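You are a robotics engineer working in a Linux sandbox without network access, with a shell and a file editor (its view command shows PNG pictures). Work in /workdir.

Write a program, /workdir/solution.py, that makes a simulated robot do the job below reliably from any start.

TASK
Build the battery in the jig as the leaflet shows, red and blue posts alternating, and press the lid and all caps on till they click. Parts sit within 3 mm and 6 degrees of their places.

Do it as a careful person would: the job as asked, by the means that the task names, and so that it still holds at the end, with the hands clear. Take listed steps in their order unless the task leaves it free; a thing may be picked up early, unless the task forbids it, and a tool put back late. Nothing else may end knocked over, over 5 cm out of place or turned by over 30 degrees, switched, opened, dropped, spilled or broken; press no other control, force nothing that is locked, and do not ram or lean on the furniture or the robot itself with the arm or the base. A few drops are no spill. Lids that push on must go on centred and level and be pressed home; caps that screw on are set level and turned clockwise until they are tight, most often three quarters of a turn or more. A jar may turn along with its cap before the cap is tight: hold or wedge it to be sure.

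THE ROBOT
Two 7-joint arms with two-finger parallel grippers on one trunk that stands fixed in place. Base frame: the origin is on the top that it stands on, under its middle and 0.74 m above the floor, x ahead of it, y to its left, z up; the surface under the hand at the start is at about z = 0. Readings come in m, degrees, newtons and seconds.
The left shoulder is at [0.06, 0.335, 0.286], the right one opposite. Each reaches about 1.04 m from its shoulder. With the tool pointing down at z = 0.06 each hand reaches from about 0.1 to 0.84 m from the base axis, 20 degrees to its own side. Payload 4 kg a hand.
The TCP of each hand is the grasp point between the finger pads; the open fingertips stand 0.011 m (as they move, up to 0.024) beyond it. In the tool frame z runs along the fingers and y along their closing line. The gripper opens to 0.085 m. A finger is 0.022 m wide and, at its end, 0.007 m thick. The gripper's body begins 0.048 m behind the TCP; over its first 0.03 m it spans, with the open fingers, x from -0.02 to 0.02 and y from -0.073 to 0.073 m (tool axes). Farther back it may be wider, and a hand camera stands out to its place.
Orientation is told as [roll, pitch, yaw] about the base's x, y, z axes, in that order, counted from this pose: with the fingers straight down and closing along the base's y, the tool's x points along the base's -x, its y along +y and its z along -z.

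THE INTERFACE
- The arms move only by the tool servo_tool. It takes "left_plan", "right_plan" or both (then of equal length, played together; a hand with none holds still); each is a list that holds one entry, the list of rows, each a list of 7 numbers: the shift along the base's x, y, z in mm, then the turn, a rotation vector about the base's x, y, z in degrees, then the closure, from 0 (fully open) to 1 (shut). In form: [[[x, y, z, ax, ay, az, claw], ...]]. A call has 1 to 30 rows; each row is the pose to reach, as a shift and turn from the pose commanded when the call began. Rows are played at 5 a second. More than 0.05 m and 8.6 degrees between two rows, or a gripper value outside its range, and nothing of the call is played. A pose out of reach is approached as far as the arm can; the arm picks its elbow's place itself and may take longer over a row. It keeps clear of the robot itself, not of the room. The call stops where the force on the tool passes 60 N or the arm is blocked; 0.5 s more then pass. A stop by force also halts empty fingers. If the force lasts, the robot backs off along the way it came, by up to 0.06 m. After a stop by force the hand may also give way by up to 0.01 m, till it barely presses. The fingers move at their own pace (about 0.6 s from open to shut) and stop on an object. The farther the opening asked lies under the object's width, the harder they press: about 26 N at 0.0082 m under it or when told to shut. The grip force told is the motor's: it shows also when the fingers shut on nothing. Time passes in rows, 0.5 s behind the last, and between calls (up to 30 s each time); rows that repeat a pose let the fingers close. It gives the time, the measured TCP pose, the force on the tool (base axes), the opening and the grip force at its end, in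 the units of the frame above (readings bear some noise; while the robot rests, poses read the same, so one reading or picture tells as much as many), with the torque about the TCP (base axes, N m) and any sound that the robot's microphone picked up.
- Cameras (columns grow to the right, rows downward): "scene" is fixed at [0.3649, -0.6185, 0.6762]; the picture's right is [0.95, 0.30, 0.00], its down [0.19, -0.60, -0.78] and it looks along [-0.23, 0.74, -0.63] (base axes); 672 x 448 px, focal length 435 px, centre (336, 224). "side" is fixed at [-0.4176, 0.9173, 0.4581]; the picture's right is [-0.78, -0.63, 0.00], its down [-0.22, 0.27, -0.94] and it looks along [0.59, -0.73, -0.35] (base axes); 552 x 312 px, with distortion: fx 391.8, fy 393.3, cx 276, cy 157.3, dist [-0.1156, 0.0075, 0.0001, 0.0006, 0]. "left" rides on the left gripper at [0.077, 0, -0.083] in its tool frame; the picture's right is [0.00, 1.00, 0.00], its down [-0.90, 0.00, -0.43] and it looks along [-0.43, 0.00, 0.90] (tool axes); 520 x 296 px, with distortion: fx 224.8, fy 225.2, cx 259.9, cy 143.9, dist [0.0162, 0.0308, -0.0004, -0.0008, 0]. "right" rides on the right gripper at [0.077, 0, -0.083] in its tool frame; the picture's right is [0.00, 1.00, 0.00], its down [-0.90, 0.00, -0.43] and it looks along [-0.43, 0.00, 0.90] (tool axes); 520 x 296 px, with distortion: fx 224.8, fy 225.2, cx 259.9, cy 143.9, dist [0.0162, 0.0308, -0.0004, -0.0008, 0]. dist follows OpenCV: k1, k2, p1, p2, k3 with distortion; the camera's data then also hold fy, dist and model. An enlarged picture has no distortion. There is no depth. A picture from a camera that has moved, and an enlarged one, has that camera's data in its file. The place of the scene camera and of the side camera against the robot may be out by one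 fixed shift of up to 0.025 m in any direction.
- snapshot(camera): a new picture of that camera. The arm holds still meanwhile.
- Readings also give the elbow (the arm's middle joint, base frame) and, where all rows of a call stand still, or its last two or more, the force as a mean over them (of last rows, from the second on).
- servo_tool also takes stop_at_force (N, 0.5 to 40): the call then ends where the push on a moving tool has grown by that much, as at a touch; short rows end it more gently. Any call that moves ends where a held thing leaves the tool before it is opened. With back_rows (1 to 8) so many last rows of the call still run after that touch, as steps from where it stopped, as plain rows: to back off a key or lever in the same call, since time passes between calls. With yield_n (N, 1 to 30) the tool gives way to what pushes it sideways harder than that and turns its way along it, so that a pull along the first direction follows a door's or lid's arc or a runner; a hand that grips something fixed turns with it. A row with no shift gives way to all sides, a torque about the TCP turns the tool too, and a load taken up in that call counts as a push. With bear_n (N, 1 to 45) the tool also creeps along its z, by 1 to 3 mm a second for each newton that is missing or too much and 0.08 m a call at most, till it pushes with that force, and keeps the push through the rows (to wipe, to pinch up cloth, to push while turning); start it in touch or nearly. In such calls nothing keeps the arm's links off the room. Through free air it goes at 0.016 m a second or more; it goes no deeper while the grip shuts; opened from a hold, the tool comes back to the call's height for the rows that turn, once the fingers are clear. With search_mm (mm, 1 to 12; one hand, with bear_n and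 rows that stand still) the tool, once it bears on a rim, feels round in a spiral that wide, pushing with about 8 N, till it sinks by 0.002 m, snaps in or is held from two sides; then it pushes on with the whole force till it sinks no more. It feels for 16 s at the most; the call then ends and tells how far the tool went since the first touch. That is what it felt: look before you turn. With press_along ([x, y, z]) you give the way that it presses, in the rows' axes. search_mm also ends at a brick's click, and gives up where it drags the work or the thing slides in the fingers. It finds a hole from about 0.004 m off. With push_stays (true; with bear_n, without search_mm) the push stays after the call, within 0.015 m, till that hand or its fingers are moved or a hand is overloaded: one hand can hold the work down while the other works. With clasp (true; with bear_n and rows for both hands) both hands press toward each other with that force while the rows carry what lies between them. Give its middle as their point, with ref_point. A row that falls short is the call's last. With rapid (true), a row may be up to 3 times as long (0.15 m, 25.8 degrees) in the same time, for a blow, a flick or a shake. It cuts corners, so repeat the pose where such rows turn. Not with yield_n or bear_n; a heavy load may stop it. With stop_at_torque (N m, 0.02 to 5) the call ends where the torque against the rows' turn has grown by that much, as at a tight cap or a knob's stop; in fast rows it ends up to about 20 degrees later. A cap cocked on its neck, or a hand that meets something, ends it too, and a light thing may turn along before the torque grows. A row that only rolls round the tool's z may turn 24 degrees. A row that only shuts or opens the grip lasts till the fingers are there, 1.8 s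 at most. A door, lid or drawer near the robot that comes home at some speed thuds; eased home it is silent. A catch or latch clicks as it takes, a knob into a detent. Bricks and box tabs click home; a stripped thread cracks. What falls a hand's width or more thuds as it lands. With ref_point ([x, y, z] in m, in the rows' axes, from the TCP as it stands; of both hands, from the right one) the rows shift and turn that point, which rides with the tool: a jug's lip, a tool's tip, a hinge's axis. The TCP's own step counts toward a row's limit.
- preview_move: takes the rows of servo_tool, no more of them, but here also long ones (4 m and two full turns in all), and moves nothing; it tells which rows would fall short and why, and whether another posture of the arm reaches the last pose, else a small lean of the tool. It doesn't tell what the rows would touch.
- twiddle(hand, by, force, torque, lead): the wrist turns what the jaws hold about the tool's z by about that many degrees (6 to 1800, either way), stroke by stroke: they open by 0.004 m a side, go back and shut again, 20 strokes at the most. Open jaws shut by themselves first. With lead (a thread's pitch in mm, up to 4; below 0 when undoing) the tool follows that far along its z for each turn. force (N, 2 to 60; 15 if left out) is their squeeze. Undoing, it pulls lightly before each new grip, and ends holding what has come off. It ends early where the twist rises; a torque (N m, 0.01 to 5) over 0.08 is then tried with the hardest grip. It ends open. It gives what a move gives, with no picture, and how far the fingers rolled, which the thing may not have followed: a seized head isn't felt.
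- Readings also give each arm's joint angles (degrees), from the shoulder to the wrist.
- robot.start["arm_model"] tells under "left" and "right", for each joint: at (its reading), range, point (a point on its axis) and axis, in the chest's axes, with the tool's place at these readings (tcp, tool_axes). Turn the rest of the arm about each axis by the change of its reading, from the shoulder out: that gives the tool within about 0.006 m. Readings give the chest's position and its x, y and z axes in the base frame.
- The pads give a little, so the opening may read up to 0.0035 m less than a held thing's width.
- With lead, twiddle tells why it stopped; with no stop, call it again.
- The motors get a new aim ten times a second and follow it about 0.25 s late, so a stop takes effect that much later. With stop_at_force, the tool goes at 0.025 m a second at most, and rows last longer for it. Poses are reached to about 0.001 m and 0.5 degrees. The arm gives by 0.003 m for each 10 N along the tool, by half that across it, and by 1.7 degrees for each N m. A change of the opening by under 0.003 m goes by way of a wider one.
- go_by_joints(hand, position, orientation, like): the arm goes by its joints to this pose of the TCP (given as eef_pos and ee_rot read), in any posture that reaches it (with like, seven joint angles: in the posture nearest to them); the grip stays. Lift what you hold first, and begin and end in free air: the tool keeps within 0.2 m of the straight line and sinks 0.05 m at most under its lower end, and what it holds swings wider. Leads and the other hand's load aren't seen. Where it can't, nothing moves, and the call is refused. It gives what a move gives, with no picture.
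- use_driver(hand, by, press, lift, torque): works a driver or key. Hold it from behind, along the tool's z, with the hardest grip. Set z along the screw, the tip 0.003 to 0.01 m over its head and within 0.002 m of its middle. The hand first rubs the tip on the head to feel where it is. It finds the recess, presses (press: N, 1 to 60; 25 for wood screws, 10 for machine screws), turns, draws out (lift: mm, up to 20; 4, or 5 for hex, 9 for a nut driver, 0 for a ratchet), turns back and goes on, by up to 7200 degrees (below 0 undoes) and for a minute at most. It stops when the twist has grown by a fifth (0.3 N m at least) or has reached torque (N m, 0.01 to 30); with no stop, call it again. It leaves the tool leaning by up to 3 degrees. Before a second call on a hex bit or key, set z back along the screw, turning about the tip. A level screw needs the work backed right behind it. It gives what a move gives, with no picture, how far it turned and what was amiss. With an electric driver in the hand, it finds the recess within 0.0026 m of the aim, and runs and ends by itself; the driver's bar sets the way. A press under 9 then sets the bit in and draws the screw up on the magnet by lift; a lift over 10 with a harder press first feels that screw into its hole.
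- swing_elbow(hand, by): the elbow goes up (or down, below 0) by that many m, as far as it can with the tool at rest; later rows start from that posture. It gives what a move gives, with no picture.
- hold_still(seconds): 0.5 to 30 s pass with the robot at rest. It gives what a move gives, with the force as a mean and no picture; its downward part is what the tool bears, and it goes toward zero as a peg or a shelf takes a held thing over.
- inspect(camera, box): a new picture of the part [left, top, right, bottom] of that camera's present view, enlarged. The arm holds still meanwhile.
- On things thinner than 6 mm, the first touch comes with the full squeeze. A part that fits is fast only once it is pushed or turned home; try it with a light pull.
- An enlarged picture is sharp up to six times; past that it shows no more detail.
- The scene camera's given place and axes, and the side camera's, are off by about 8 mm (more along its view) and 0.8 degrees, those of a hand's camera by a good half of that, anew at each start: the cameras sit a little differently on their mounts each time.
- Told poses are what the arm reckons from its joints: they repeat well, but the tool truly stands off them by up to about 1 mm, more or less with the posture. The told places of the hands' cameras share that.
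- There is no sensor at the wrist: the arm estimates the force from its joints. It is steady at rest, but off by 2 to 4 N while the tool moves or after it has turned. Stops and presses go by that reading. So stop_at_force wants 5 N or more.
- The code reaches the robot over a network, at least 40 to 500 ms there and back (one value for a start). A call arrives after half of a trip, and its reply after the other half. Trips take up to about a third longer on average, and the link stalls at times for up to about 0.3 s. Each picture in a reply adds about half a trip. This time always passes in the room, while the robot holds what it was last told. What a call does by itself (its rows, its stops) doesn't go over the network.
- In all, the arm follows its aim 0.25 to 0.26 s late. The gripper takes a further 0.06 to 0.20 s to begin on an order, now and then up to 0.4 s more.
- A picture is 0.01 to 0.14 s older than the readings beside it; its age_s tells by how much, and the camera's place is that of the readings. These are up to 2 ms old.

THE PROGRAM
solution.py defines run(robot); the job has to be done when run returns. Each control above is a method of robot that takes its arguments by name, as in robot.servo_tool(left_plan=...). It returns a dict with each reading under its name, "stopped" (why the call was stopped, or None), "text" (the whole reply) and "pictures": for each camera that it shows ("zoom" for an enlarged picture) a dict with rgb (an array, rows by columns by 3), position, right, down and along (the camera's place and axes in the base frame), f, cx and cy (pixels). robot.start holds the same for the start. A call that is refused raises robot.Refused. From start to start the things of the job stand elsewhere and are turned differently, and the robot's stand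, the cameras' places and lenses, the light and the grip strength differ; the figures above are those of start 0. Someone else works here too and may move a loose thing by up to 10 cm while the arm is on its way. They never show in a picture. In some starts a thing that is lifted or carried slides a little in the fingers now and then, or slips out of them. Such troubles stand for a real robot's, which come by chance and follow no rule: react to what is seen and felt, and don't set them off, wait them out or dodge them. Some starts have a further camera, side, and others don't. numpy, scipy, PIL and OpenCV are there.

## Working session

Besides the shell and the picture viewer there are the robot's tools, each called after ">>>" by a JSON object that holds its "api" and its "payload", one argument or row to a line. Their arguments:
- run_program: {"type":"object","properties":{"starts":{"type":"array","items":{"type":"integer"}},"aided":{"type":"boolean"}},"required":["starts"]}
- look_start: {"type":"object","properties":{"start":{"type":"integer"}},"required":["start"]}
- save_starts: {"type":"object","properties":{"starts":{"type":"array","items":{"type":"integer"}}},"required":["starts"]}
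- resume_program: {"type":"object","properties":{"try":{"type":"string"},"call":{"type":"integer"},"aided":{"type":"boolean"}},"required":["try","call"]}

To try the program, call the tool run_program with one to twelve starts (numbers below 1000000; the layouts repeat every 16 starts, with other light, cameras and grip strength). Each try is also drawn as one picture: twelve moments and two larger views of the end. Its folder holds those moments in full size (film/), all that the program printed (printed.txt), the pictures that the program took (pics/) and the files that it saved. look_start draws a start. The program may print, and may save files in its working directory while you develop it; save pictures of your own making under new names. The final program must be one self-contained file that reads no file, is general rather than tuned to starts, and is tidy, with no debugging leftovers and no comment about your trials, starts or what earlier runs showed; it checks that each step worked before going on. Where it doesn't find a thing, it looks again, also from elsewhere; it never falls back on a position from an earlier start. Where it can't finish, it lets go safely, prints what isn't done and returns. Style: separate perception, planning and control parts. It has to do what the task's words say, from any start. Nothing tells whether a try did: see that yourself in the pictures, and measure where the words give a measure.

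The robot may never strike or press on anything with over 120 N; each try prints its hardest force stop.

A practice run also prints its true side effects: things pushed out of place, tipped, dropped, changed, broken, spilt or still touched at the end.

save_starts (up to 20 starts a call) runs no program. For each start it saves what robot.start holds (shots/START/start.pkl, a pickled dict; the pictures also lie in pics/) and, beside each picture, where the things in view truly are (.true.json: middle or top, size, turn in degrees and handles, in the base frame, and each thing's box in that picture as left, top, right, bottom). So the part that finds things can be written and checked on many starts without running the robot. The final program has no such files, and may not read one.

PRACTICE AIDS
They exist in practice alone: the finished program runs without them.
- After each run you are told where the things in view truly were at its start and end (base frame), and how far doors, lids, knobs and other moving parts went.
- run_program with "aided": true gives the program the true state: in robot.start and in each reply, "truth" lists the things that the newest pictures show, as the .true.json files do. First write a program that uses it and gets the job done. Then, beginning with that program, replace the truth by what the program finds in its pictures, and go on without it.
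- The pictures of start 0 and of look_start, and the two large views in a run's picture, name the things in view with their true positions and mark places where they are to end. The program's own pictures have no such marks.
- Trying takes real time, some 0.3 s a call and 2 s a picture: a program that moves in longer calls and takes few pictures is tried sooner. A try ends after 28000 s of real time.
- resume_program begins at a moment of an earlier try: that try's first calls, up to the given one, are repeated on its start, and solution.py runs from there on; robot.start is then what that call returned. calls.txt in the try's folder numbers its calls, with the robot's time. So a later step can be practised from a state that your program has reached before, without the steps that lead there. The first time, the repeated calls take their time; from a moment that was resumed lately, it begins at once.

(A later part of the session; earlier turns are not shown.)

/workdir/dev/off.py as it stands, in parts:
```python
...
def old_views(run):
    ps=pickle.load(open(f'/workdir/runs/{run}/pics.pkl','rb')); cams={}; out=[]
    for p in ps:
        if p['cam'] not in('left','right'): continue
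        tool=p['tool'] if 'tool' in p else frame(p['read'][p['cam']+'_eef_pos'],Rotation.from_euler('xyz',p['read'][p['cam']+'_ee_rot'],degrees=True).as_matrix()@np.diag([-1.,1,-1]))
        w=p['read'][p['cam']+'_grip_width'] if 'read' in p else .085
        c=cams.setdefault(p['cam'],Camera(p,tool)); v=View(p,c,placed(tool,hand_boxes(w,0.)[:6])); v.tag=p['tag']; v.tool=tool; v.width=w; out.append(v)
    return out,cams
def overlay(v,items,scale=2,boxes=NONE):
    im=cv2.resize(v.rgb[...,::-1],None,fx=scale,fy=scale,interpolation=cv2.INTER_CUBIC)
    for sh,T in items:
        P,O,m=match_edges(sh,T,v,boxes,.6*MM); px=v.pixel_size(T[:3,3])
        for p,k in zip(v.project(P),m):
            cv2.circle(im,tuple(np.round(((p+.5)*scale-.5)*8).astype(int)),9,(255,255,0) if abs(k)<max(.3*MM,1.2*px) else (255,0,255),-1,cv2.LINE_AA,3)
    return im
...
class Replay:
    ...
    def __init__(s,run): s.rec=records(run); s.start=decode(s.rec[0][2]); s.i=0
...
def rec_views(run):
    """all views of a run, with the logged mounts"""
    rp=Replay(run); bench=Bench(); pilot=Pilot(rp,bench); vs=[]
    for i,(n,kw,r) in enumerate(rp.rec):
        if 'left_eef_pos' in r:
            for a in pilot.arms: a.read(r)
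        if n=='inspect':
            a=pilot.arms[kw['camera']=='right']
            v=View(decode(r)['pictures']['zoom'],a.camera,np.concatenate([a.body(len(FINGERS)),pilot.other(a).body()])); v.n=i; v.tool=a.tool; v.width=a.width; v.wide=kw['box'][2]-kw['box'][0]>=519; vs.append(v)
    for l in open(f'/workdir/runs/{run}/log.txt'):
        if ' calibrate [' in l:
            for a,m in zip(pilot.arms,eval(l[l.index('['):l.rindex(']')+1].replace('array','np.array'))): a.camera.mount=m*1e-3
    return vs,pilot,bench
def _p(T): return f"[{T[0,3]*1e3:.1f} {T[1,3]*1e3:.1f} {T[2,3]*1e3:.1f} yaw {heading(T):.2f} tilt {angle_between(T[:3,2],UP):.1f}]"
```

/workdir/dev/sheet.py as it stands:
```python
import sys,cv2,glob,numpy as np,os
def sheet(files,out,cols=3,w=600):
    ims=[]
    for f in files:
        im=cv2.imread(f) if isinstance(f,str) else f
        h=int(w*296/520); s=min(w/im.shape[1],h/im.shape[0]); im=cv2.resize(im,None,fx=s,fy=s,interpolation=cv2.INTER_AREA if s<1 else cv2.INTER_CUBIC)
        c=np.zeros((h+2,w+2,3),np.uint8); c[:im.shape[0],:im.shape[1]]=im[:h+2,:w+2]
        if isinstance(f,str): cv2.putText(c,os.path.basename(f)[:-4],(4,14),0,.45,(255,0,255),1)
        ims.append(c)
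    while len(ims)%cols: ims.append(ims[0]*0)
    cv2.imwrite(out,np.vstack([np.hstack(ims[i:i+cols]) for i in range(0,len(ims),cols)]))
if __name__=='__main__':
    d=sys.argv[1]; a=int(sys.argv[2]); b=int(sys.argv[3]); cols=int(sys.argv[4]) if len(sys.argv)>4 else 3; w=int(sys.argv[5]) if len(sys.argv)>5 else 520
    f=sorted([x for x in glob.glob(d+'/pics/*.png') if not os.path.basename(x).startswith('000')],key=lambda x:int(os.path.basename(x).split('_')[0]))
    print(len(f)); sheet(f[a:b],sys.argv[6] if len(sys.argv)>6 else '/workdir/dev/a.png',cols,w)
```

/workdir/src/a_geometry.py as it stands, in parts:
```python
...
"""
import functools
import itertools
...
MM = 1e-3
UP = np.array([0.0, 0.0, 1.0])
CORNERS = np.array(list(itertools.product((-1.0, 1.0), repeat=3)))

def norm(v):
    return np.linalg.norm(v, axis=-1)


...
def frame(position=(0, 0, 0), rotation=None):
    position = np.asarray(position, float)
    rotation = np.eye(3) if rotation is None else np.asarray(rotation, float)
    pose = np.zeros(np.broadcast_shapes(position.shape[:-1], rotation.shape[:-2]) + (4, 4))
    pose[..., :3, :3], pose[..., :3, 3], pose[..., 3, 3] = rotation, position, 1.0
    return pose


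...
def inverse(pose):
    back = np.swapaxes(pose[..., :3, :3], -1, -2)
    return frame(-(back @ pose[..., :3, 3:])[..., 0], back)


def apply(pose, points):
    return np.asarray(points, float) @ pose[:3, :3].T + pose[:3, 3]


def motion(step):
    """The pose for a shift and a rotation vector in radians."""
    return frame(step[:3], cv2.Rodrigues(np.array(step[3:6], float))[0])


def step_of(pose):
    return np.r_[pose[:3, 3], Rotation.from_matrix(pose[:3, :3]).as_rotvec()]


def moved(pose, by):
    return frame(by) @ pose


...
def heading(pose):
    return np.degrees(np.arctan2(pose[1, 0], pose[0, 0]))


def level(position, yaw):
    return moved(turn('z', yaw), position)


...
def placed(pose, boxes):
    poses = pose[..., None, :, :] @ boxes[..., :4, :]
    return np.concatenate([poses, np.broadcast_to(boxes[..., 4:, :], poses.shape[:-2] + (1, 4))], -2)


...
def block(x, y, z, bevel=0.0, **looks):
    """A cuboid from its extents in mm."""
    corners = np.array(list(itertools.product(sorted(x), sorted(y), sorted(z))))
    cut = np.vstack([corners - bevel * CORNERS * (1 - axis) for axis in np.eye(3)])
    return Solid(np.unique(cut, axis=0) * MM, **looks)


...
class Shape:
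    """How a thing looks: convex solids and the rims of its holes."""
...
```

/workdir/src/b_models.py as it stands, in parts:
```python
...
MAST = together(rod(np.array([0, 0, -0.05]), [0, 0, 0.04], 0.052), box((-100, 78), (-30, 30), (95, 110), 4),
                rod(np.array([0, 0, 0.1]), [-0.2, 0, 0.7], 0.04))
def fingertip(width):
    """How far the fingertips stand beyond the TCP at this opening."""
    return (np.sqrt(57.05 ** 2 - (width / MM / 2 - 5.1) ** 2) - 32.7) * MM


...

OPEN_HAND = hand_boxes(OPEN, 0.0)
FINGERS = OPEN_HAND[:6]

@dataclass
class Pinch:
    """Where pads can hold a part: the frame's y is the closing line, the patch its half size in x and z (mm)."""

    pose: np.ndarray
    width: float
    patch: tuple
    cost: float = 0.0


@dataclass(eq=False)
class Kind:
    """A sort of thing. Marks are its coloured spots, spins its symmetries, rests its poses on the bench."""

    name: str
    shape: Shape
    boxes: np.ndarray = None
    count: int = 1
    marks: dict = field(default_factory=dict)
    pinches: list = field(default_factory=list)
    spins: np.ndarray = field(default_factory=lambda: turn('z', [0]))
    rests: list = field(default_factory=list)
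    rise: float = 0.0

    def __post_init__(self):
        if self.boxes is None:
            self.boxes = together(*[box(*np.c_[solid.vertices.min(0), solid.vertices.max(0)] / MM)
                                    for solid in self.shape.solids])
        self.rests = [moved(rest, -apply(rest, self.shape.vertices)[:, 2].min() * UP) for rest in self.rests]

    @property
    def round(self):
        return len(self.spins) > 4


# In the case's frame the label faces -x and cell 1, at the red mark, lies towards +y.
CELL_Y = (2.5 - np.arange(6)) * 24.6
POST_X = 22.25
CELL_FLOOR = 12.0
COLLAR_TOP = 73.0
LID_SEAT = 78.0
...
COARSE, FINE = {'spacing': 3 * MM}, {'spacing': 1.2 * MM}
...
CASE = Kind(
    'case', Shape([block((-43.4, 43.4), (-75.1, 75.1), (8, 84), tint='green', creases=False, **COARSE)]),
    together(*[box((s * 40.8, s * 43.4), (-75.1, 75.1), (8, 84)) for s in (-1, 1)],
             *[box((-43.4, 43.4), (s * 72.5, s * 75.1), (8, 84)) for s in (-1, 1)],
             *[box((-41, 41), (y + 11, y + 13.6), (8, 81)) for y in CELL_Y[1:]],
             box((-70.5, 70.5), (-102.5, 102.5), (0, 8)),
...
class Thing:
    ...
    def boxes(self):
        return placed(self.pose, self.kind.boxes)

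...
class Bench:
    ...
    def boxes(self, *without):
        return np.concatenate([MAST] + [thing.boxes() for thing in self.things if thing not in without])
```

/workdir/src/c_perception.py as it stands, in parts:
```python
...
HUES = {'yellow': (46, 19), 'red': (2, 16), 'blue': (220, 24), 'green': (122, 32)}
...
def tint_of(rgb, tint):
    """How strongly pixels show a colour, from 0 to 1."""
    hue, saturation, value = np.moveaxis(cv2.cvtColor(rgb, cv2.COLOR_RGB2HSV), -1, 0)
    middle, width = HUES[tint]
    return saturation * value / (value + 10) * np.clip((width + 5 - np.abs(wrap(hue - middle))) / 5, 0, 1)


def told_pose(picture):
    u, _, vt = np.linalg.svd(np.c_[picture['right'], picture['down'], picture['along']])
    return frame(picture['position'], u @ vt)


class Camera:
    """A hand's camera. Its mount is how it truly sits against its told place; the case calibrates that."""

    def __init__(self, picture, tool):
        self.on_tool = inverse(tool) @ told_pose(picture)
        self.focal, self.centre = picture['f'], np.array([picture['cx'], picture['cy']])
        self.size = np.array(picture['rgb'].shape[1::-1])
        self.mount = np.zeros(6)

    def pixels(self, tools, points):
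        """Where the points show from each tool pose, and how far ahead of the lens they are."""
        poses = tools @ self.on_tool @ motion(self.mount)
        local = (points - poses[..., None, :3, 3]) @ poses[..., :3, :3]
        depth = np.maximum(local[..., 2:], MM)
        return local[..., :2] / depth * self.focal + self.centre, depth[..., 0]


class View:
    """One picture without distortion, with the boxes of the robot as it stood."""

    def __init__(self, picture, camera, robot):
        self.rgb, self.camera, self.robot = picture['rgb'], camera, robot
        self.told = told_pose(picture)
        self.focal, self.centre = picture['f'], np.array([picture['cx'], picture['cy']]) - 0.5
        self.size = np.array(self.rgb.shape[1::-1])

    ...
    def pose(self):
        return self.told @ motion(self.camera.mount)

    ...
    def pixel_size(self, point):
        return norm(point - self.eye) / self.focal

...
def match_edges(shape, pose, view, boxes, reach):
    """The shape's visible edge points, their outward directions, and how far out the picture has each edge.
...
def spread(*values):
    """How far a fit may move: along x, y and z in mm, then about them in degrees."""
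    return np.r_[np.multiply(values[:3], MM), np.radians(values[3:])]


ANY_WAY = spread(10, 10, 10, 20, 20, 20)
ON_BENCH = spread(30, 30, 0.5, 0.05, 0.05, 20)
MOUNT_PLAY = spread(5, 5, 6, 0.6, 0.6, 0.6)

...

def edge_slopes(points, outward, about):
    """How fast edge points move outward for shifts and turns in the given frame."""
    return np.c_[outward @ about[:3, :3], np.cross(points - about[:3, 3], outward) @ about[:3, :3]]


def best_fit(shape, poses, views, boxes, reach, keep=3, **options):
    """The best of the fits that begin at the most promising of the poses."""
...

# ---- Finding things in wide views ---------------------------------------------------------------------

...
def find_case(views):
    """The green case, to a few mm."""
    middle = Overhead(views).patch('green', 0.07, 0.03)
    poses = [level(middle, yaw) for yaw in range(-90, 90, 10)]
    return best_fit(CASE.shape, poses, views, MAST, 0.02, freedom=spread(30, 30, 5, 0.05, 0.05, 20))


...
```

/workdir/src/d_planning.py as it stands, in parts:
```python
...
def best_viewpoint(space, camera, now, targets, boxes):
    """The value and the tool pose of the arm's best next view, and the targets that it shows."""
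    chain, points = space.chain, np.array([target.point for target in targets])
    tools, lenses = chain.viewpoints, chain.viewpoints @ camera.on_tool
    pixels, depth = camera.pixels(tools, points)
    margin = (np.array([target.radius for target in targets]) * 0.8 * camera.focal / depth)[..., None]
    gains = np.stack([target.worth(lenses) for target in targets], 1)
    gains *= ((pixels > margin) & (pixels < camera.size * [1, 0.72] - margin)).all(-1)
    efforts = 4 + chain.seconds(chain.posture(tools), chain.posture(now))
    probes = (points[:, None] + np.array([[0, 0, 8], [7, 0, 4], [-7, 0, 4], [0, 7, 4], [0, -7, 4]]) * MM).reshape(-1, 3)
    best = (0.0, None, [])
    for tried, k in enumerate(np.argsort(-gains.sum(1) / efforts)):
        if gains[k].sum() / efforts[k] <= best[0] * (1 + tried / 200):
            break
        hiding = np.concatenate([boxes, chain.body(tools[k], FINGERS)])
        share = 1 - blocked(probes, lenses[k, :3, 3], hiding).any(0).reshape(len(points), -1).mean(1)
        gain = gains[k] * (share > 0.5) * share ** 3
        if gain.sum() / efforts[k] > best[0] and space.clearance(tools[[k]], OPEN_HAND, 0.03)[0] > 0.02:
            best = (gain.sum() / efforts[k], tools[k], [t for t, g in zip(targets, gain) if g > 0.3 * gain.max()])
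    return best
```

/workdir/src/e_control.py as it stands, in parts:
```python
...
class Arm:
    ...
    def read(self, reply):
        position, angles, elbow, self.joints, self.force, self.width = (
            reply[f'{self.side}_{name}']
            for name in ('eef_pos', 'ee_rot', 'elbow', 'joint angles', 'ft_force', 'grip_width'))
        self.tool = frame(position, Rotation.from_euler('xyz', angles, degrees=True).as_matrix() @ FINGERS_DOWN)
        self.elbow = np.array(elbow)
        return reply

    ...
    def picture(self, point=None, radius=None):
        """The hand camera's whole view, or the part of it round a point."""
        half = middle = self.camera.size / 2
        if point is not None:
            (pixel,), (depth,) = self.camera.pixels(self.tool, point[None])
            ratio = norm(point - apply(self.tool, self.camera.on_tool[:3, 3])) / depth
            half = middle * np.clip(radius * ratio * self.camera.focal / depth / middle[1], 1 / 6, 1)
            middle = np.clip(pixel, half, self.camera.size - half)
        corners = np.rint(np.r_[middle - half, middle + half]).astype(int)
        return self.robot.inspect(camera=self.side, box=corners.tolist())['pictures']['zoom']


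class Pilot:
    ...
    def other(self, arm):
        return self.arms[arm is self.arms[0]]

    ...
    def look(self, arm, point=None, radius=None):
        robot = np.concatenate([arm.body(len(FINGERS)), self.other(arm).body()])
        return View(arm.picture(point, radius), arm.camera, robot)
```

View /workdir/dev/a.png

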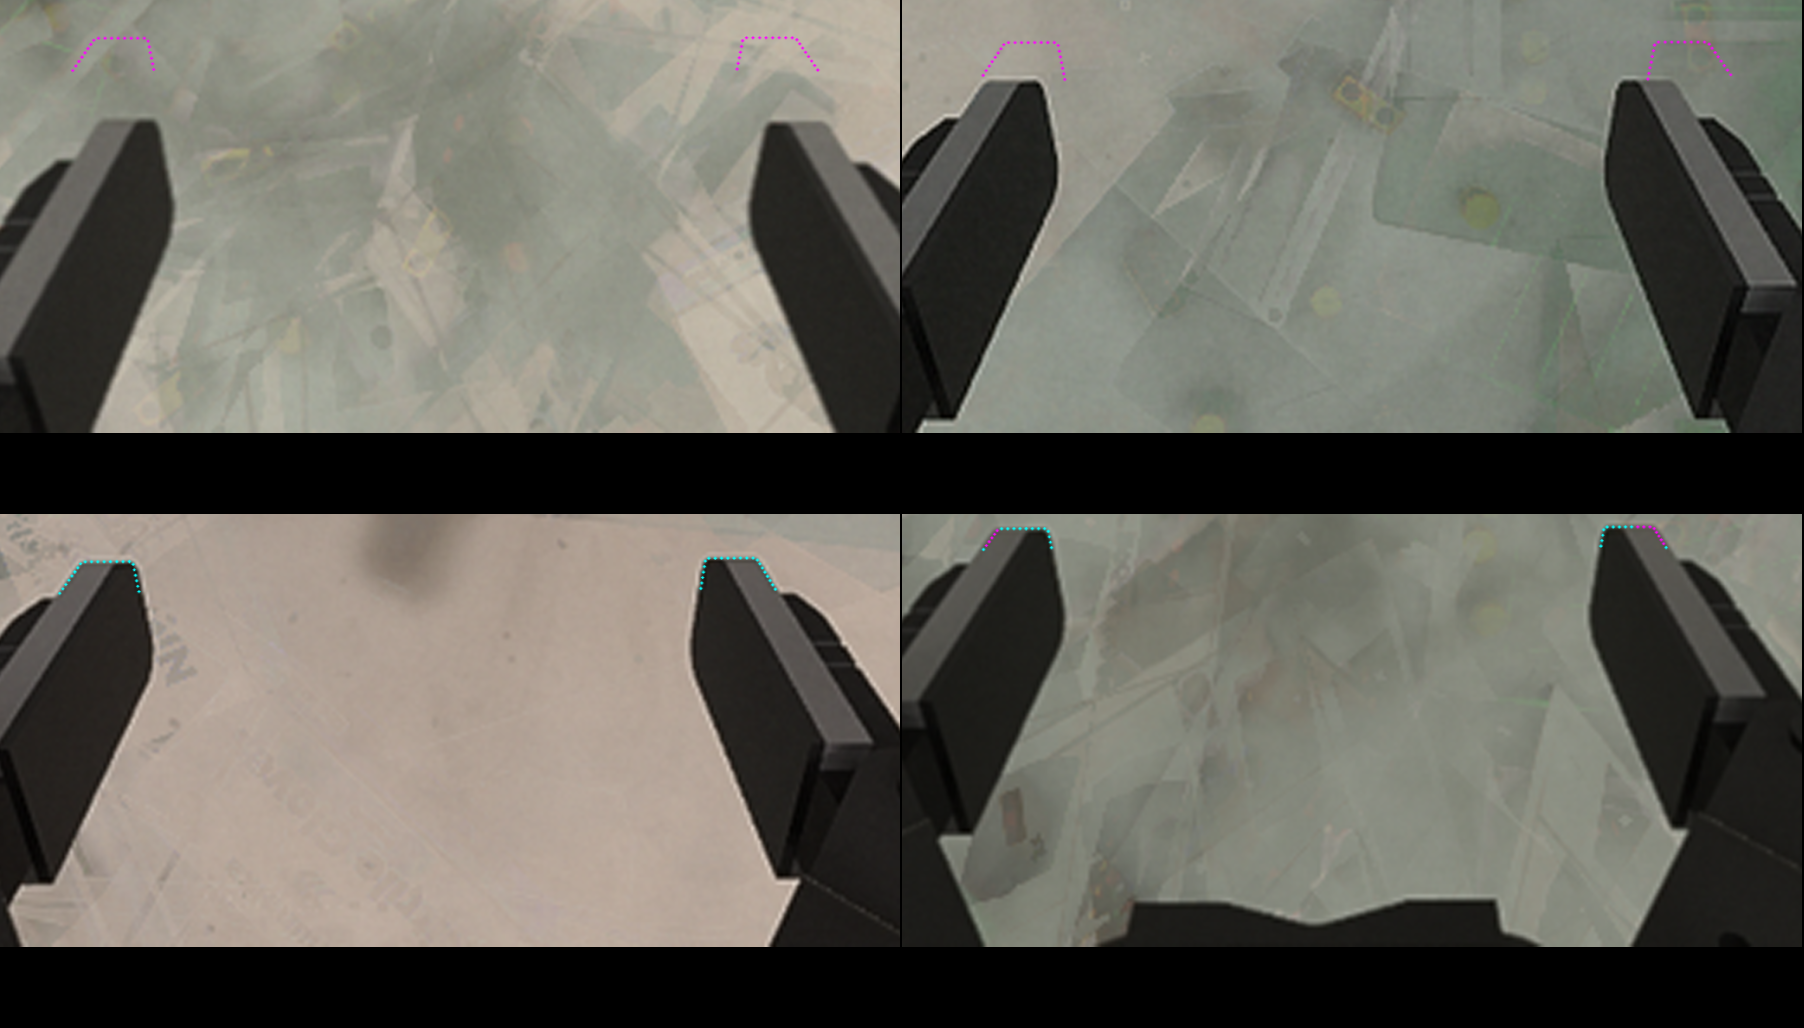

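```bash
cd /workdir && python3 - <<'E'
p='src/b_models.py'; s=open(p).read()
s=s.replace("""OPEN_HAND = hand_boxes""",'''def pads(width):
    """How the fingers look to the hand's camera."""
    tip, inner = fingertip(width) / MM, width / MM / 2
    return Shape([solid for s in (-1, 1) for solid in (
        block((-11, 11), (s * inner, s * (inner + 7.5)), (tip - 37.5, tip), tint='black', creases=False, spacing=MM),
        block((-9, 9), (s * (inner + 1), s * (inner + 14)), (tip - 60, tip - 6), tint='black', spacing=None))])


OPEN_HAND = hand_boxes''')
open(p,'w').write(s)
p='src/c_perception.py'; s=open(p).read()
s=s.replace("""    middle, width = HUES[tint]
""","""    if tint == 'black':
        return 100 / (value + 70)
    middle, width = HUES[tint]
""").replace('"""How strongly pixels show a colour, from 0 to 1."""','"""How strongly pixels show a colour."""')
s=s.replace('''    """A hand's camera. Its mount is how it truly sits against its told place; the case calibrates that."""''',
'''    """A hand's camera. Its mount is the shift and turn, about the TCP, by which it sits off its told place."""''')
s=s.replace('''    def pixels(self, tools, points):
        """Where the points show from each tool pose, and how far ahead of the lens they are."""
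        poses = tools @ self.on_tool @ motion(self.mount)
''','''    def lens(self, tools):
        return tools @ motion(self.mount) @ self.on_tool

    def pixels(self, tools, points):
        """Where the points show from each tool pose, and how far ahead of the lens they are."""
        poses = self.lens(tools)
''')
s=s.replace('''    def __init__(self, picture, camera, robot):
        self.rgb, self.camera, self.robot = picture['rgb'], camera, robot
        self.told = told_pose(picture)
''','''    def __init__(self, picture, camera, tool, robot):
        self.rgb, self.camera, self.tool, self.robot = picture['rgb'], camera, tool, robot
        self.on_tool = inverse(tool) @ told_pose(picture)
''').replace("return self.told @ motion(self.camera.mount)","return self.tool @ motion(self.camera.mount) @ self.on_tool")
a=s.index("MOUNT_PLAY = "); b=s.index("def edge_slopes")
s=s[:a].rstrip('\n')+'''


@dataclass
class Fit:
    pose: np.ndarray
    support: float


def fit(shape, pose, views, boxes, reach, freedom=ANY_WAY, about=None, cameras=()):
    """Moves a pose till the shape's edges lie on those in the views; support is the share that then do.

    The freedom is told in the frame `about`. Each view may shift a little, as the arm's readings do, and the
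    cameras named may turn on their mounts.
    """
    about = frame(apply(pose, shape.middle)) if about is None else about
    pixels = [view.pixel_size(about[:3, 3]) for view in views]
    play = [np.full(3, 0.2 * MM + 1e-3 * norm(view.eye - about[:3, 3])) for view in views]
    if len(views) == 1:
        play[0][:] = 1e-6
    prior = np.concatenate([freedom, *play, np.full(3 * len(cameras), np.radians(0.6))]) ** -2.0
    state = np.concatenate([np.zeros(6 + 3 * len(views))] + [camera.mount[3:] for camera in cameras])
    mounts = {camera: slice(len(state) - 3 * k - 3, len(state) - 3 * k) for k, camera in enumerate(cameras[::-1])}
    start, support = pose, 0.0
    for reach in np.geomspace(reach, 0.6 * MM, 2 + int(1.7 * np.log2(reach / MM + 1))):
        slopes, misses, scales, weights, looked = [], [], [], [], 0
        for k, view in enumerate(views):
            own = slice(6 + 3 * k, 9 + 3 * k)
            points, outward, miss = match_edges(shape, moved(pose, state[own]), view, boxes, reach)
            looked += len(miss)
            found = np.isfinite(miss)
            points, outward = points[found], outward[found]
            slope = np.zeros((len(points), len(state)))
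            slope[:, :6], slope[:, own] = edge_slopes(points, outward, about), outward
            if view.camera in mounts:
                slope[:, mounts[view.camera]] = -edge_slopes(points, outward, view.tool)[:, 3:]
            slopes.append(slope)
            misses.append(miss[found])
            scales.append(np.full(len(points), max(reach / 3, 0.8 * pixels[k])))
            weights.append(np.full(len(points), 100 / max(len(miss), 100)))
        slope, miss, scale, weight = map(np.concatenate, (slopes, misses, scales, weights))
        change = np.zeros(len(state))
        for slackness in (3, 2, 1.5, 1, 1):
            weighted = slope.T * weight / scale ** 2 / (1 + ((miss - slope @ change) / scale / slackness) ** 2) ** 2
            change = np.linalg.solve(weighted @ slope + np.diag(prior), weighted @ miss - prior * state)
        state += change
        pose = about @ motion(state) @ inverse(about) @ start
        for camera, own in mounts.items():
            camera.mount[3:] = state[own]
        support = (np.abs(miss - slope @ change) < 1.5 * scale).sum() / max(looked, 30)
    return Fit(pose, support)


'''+s[b:]
s=s.replace('''# ---- Finding things in wide views''','''def mount_by_fingers(views, width):
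    """Shifts a camera on its mount till the open fingers, the same in all its wide views, are where they show."""
    view = copy.copy(views[0])
    view.rgb, view.robot = np.percentile([other.rgb for other in views], 70, axis=0), NOTHING
    tried = np.array(list(itertools.product(range(-20, 21, 5), range(-20, 21, 5), (-12, 0, 12)))) * MM
    found = best_fit(pads(width), moved(view.tool, tried @ view.pose[:3, :3].T), [view], NOTHING, 5 * MM,
                     freedom=spread(20, 20, 20, 0.01, 0.01, 0.01), about=view.tool)
    view.camera.mount[:3] -= (inverse(view.tool) @ found.pose)[:3, 3]
    return found.support


# ---- Finding things in wide views''')
open(p,'w').write(s)
p='src/a_geometry.py'; s=open(p).read()
s=s.replace("import functools","import copy\nimport functools").replace("CORNERS = np","NOTHING = np.zeros((0, 5, 4))\nCORNERS = np")
open(p,'w').write(s)
p='src/e_control.py'; s=open(p).read()
s=s.replace("arm.camera, robot)","arm.camera, arm.tool, robot)").replace("apply(self.tool, self.camera.on_tool[:3, 3])","self.camera.lens(self.tool)[:3, 3]")
open(p,'w').write(s)
p='src/d_planning.py'; s=open(p).read()
s=s.replace("chain.viewpoints @ camera.on_tool","camera.lens(chain.viewpoints)")
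open(p,'w').write(s)
p='dev/off.py'; s=open(p).read()
s=s.replace("View(p,c,placed","View(p,c,tool,placed").replace("a.camera,np.concatenate","a.camera,a.tool,np.concatenate")
open(p,'w').write(s)
E
cat > dev/t2.py <<'E'
exec(open('/workdir/dev/off.py').read())
ims=[]
JIG=Shape(CASE.shape.solids+[block((-70.5, 70.5), (-102.5, 102.5), (0, 8),**COARSE)])
for st in (0,5,7,13):
    vs,pilot,bench=rec_views(f'011_start{st}')
    cams=[a.camera for a in pilot.arms]
    W=[v for v in vs if v.wide]
    def fingers(): return [round(mount_by_fingers([v for v in W if v.camera is c],W[0].width),2) for c in cams]
    for c in cams: c.mount=np.zeros(6)
    t=time.time(); print(st,fingers(),[(c.mount*1e3).round(1) for c in cams],round(time.time()-t,1))
    r=find_case(W); print('  rough',_p(r.pose),round(r.support,2))
    for name,shape,views,nb in (('wide',CASE.shape,W,5),('all',CASE.shape,vs,5),('jig',JIG,vs,4)):
        f=r
        for c in cams: c.mount[3:]=0
        for reach in (0.008,0.004):
            f=fit(shape,level(f.pose[:3,3]*[1,1,0],heading(f.pose)),views,np.concatenate([MAST,placed(f.pose,CASE.boxes[-nb:])]),reach,ON_BENCH,cameras=cams)
            s=fingers()
        print('   ',name,_p(f.pose),round(f.support,2),s,[(c.mount*1e3).round(1) for c in cams])
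    B=np.concatenate([MAST,placed(f.pose,CASE.boxes[-nb:])])
    print([(np.nanpercentile(abs(match_edges(shape,f.pose,v,B,.003)[2]),70)*1e3).round(2) for v in vs if not v.wide])
    for c in cams:
        v=copy.copy([v for v in W if v.camera is c][3]); v.robot=NOTHING
        ims.append(overlay(v,[(pads(v.width),v.tool)],4)[4*170:,4*130:4*390])
sheet(ims[:4],'dev/a.png',2,800)
E
python3 dev/t2.py | sed 's/np.float64//g; s/array//g'
```

```text
0 [(0.72), (0.83)] [([ 7.5, -2.2,  7.2,  0. ,  0. ,  0. ]), ([ 5.9,  3.8, -0.7,  0. ,  0. ,  0. ])] 3.4
  rough [200.8 198.2 -5.7 yaw 0.06 tilt 0.0] 0.87
    wide [199.7 199.5 -2.0 yaw -0.04 tilt 0.0] 0.89 [(0.69), (0.85)] [([ 7.6, -2.3,  7.2,  8.4,  9.9, -3.7]), ([ 6.1,  3.9, -0.7,  1.1,  7.4, -0.1])]
    all [200.3 198.9 -1.3 yaw -0.16 tilt 0.0] 0.9 [(0.67), (0.84)] [([ 7.6, -2.2,  7.1,  7.2,  5.4, -0.7]), ([ 6. ,  3.9, -0.7,  3.5,  6. ,  3.9])]
    jig [200.1 199.2 -0.4 yaw -0.08 tilt 0.0] 0.93 [(0.59), (0.83)] [([ 7.6, -2.2,  7.2,  4.6,  5. ,  0.2]), ([ 6. ,  3.9, -0.7,  2.6,  8. ,  2.3])]
[(1.17), (0.51), (0.73), (0.62), (1.04), (1.1), (0.79)]
5 [(0.73), (0.72)] [([ 2. ,  4.3, -3.8,  0. ,  0. ,  0. ]), ([-1.1,  3. , -8. ,  0. ,  0. ,  0. ])] 3.4
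  rough [201.6 -101.7 -7.7 yaw -0.04 tilt 0.0] 0.88
    wide [200.9 -100.7 -2.4 yaw -0.08 tilt 0.0] 0.94 [(0.69), (0.71)] [([ 1.9,  4.4, -4.1, -1.7,  0.4,  1.1]), ([ -1.1,   2.9,  -8.3, -11.5,  -0.7,   2.5])]
    all [199.4 -100.4 -2.0 yaw 0.01 tilt 0.0] 0.92 [(0.7), (0.78)] [([ 2. ,  4.4, -4.2, -3.4,  4.8,  2.9]), ([ -1.1,   2.8,  -8.6, -11.6,  -3.5,  -2. ])]
    jig [199.0 -100.3 -0.9 yaw 0.06 tilt 0.1] 0.91 [(0.69), (0.81)] [([ 2. ,  4.4, -4.2, -4.2,  6. ,  1.3]), ([ -1.1,   2.8,  -8.6, -11. ,  -4.5,  -3.1])]
[(1.17), (0.71), (0.72), (0.94), (0.76), (0.93), (0.96), (0.91)]
7 [(0.71), (0.75)] [([3.4, 1.5, 2.2, 0. , 0. , 0. ]), ([0.9, 0.6, 0.9, 0. , 0. , 0. ])] 4.9
  rough [200.0 -199.4 -7.1 yaw -0.21 tilt 0.0] 0.82
    wide [199.8 -198.3 -1.8 yaw -0.10 tilt 0.0] 0.89 [(0.67), (0.81)] [([  3.4,   1.3,   2.1,  -3.6,  -2. , -10.1]), ([ 1.1,  0.5,  0.8, -8.3, -0. , -2.5])]
    all [200.1 -199.6 -1.5 yaw 0.04 tilt 0.0] 0.89 [(0.65), (0.76)] [([ 3.4,  1.4,  2.1, -1.4, -3.8, -8.2]), ([ 1. ,  0.5,  0.8, -7.9, -0.6, -3.5])]
    jig [199.9 -199.4 -0.6 yaw -0.07 tilt 0.0] 0.9 [(0.67), (0.77)] [([ 3.4,  1.4,  2.1, -1.2, -2.4, -6.4]), ([ 1. ,  0.5,  0.8, -6.2, -1. , -2.6])]
[(1.21), (0.93), (0.9), (0.95), (0.5), (0.74), (0.8)]
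13 [(0.74), (0.66)] [([-4.5,  2.8,  1.7,  0. ,  0. ,  0. ]), ([ 1.5,  1.7, -2.8,  0. ,  0. ,  0. ])] 4.1
  rough [197.3 -101.5 -3.7 yaw -0.27 tilt 0.0] 0.82
    wide [200.1 -101.4 -2.3 yaw -0.04 tilt 0.0] 0.9 [(0.7), (0.66)] [([-4.6,  2.7,  1.6,  0. , -5.9, -4.3]), ([ 1.5,  1.7, -2.9,  2.1, -9.5, -3.7])]
    all [199.6 -100.7 -1.6 yaw -0.01 tilt 0.0] 0.93 [(0.65), (0.76)] [([-4.5,  2.7,  1.6, -2.1, -3.4, -5. ]), ([ 1.5,  1.7, -2.9,  0.2, -8.4, -8.1])]
    jig [199.6 -100.5 -0.5 yaw 0.10 tilt 0.0] 0.89 [(0.65), (0.78)] [([-4.5,  2.7,  1.6, -3.3, -4.3, -6. ]), ([ 1.5,  1.7, -2.9,  0.3, -9.2, -8.8])]
[(0.92), (0.98), (1.22), (0.58), (0.52), (0.49), (0.8), (1.15)]
```

View /workdir/dev/a.png

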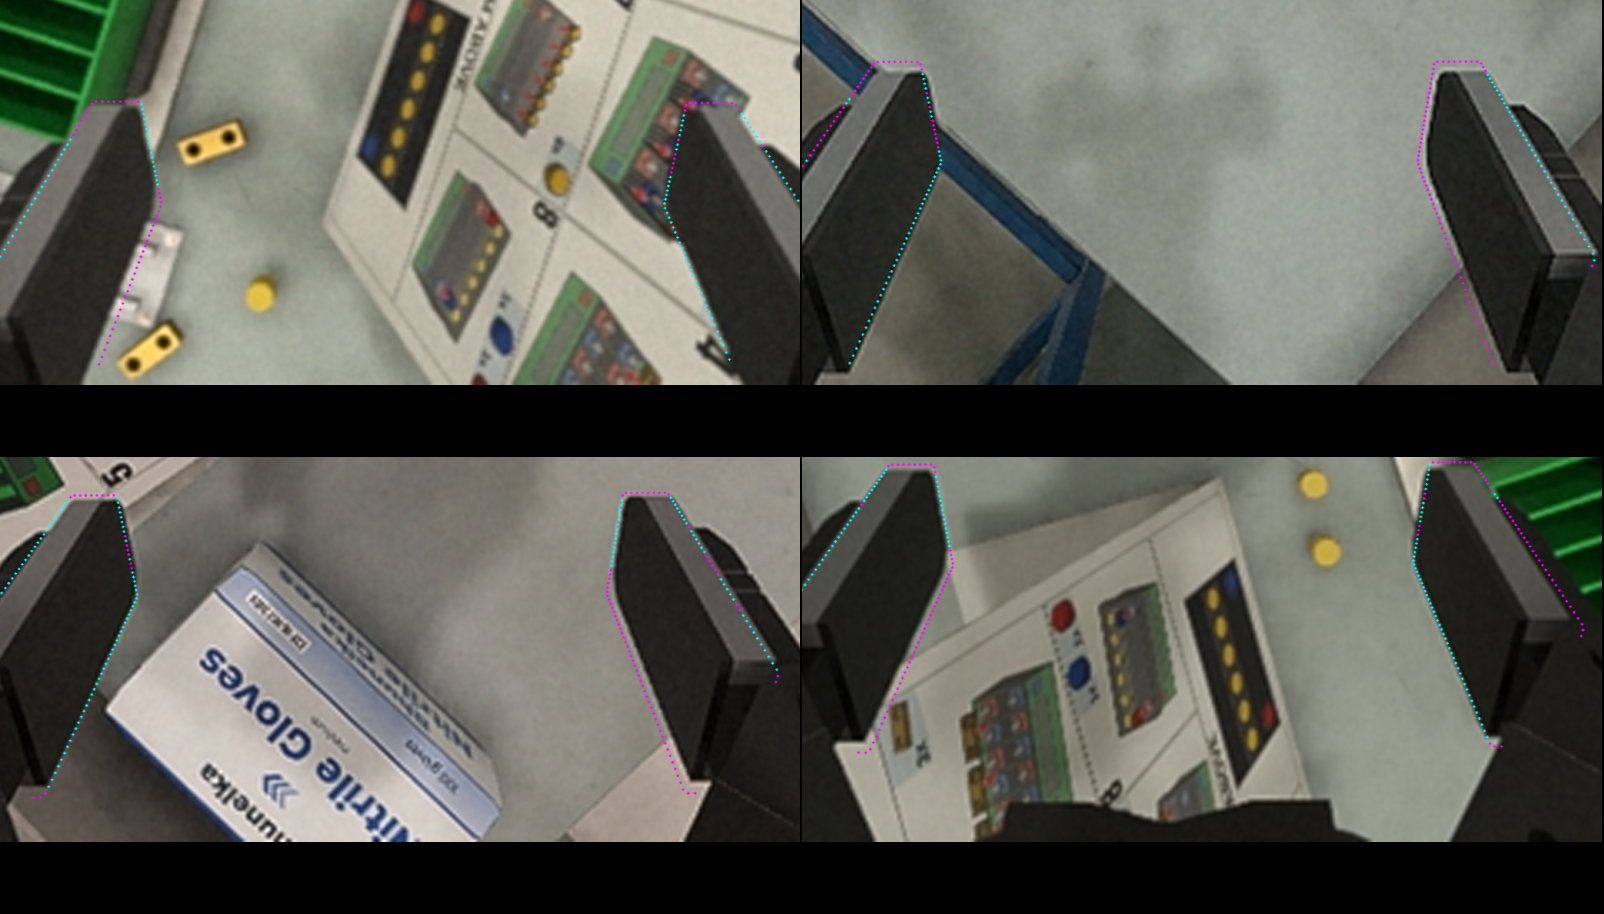

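```bash
cd /workdir && cat > dev/t3.py <<'E'
exec(open('/workdir/dev/off.py').read())
from scipy.optimize import least_squares
data=[]
def P(width,din,dout,a,dt):
    tip, inner = fingertip(width) / MM+dt, width / MM / 2
    return Shape([solid for s in (-1, 1) for solid in (
        block((-a, a), (s * (inner+din), s * (inner + dout)), (tip - 37.5, tip), tint='black', creases=False, spacing=MM),
        block((-9, 9), (s * (inner + 2), s * (inner + 14)), (tip - 60, tip - 6), tint='black', spacing=None))])
for st in (0,5,7,13):
    vs,pilot,bench=rec_views(f'011_start{st}')
    for a in pilot.arms:
        c=a.camera; c.mount=np.zeros(6); w=[v for v in vs if v.wide and v.camera is c]
        mount_by_fingers(w,w[0].width)
        v=copy.copy(w[0]); v.rgb=np.percentile([x.rgb for x in w],70,axis=0); v.robot=NOTHING
        sh=P(v.width,.8,7.5,10.8,0)
        f=fit(sh,v.tool,[v],NOTHING,.003,spread(20,20,20,.6,.6,.6),about=v.tool)
        pts,out,m=match_edges(sh,f.pose,v,NOTHING,.0015); L=apply(inverse(f.pose),pts)*1e3; h=v.width*500; tip=fingertip(v.width)*1e3
        y=abs(L[:,1])-h
        g={'outer':(y>7.4)&(L[:,2]>tip-6),'outer2':(y>7.4)&(L[:,2]<tip-10),'tipnear':(L[:,2]>tip-.01)&(L[:,0]>10.7)&(y>2)&(y<6),'tipinner':(L[:,2]>tip-.01)&(abs(L[:,0])<8),'far':(L[:,0]<-10.7)&(L[:,2]<tip-3)&(L[:,2]>tip-33)}
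        print(st,a.side,round(f.support,2),(step_of(inverse(v.tool)@f.pose)*1e3).round(1),{k:float((np.nanmedian(m[s])*1e3).round(2)) for k,s in g.items()})
        data.append(overlay(v,[(sh,f.pose)],6)[6*170:,6*130:6*390])
sheet(data[:4],'dev/a.png',2,900)
E
python3 dev/t3.py
```

```text
0 left 0.85 [-0.1  0.   1.7 -5.2 -8.2  1. ] {'outer': -0.01, 'outer2': 0.09, 'tipnear': nan, 'tipinner': 0.03, 'far': 0.17}
0 right 0.87 [-0.3 -0.1  1.7  0.2 -4.2 -0.1] {'outer': -0.08, 'outer2': 0.18, 'tipnear': nan, 'tipinner': 0.05, 'far': 0.22}
5 left 0.91 [-0.2 -0.1  2.2  5.2 -4.2 -4.5] {'outer': -0.02, 'outer2': 0.15, 'tipnear': nan, 'tipinner': 0.06, 'far': 0.16}
5 right 0.89 [-0.1 -0.1  2.4  6.1 -0.8 -1.5] {'outer': -0.02, 'outer2': 0.15, 'tipnear': nan, 'tipinner': 0.05, 'far': 0.17}
7 left 0.9 [-0.2 -0.   1.8 -2.7 -3.5  2.2] {'outer': -0.04, 'outer2': 0.13, 'tipnear': nan, 'tipinner': 0.04, 'far': 0.16}
7 right 0.88 [-0.4  0.1  1.7  6.2 -1.6 -0.3] {'outer': 0.02, 'outer2': 0.13, 'tipnear': nan, 'tipinner': 0.05, 'far': 0.19}
13 left 0.89 [-0.1  0.   1.7  1.1 -0.5  2.3] {'outer': 0.01, 'outer2': 0.14, 'tipnear': nan, 'tipinner': 0.06, 'far': 0.18}
13 right 0.87 [-0.3 -0.1  1.8 -0.8  0.6  5.8] {'outer': 0.03, 'outer2': 0.12, 'tipnear': -1.46, 'tipinner': 0.06, 'far': 0.16}/workdir/dev/t3.py:20: RuntimeWarning: All-NaN slice encountered
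  print(st,a.side,round(f.support,2),(step_of(inverse(v.tool)@f.pose)*1e3).round(1),{k:float((np.nanmedian(m[s])*1e3).round(2)) for k,s in g.items()})
```

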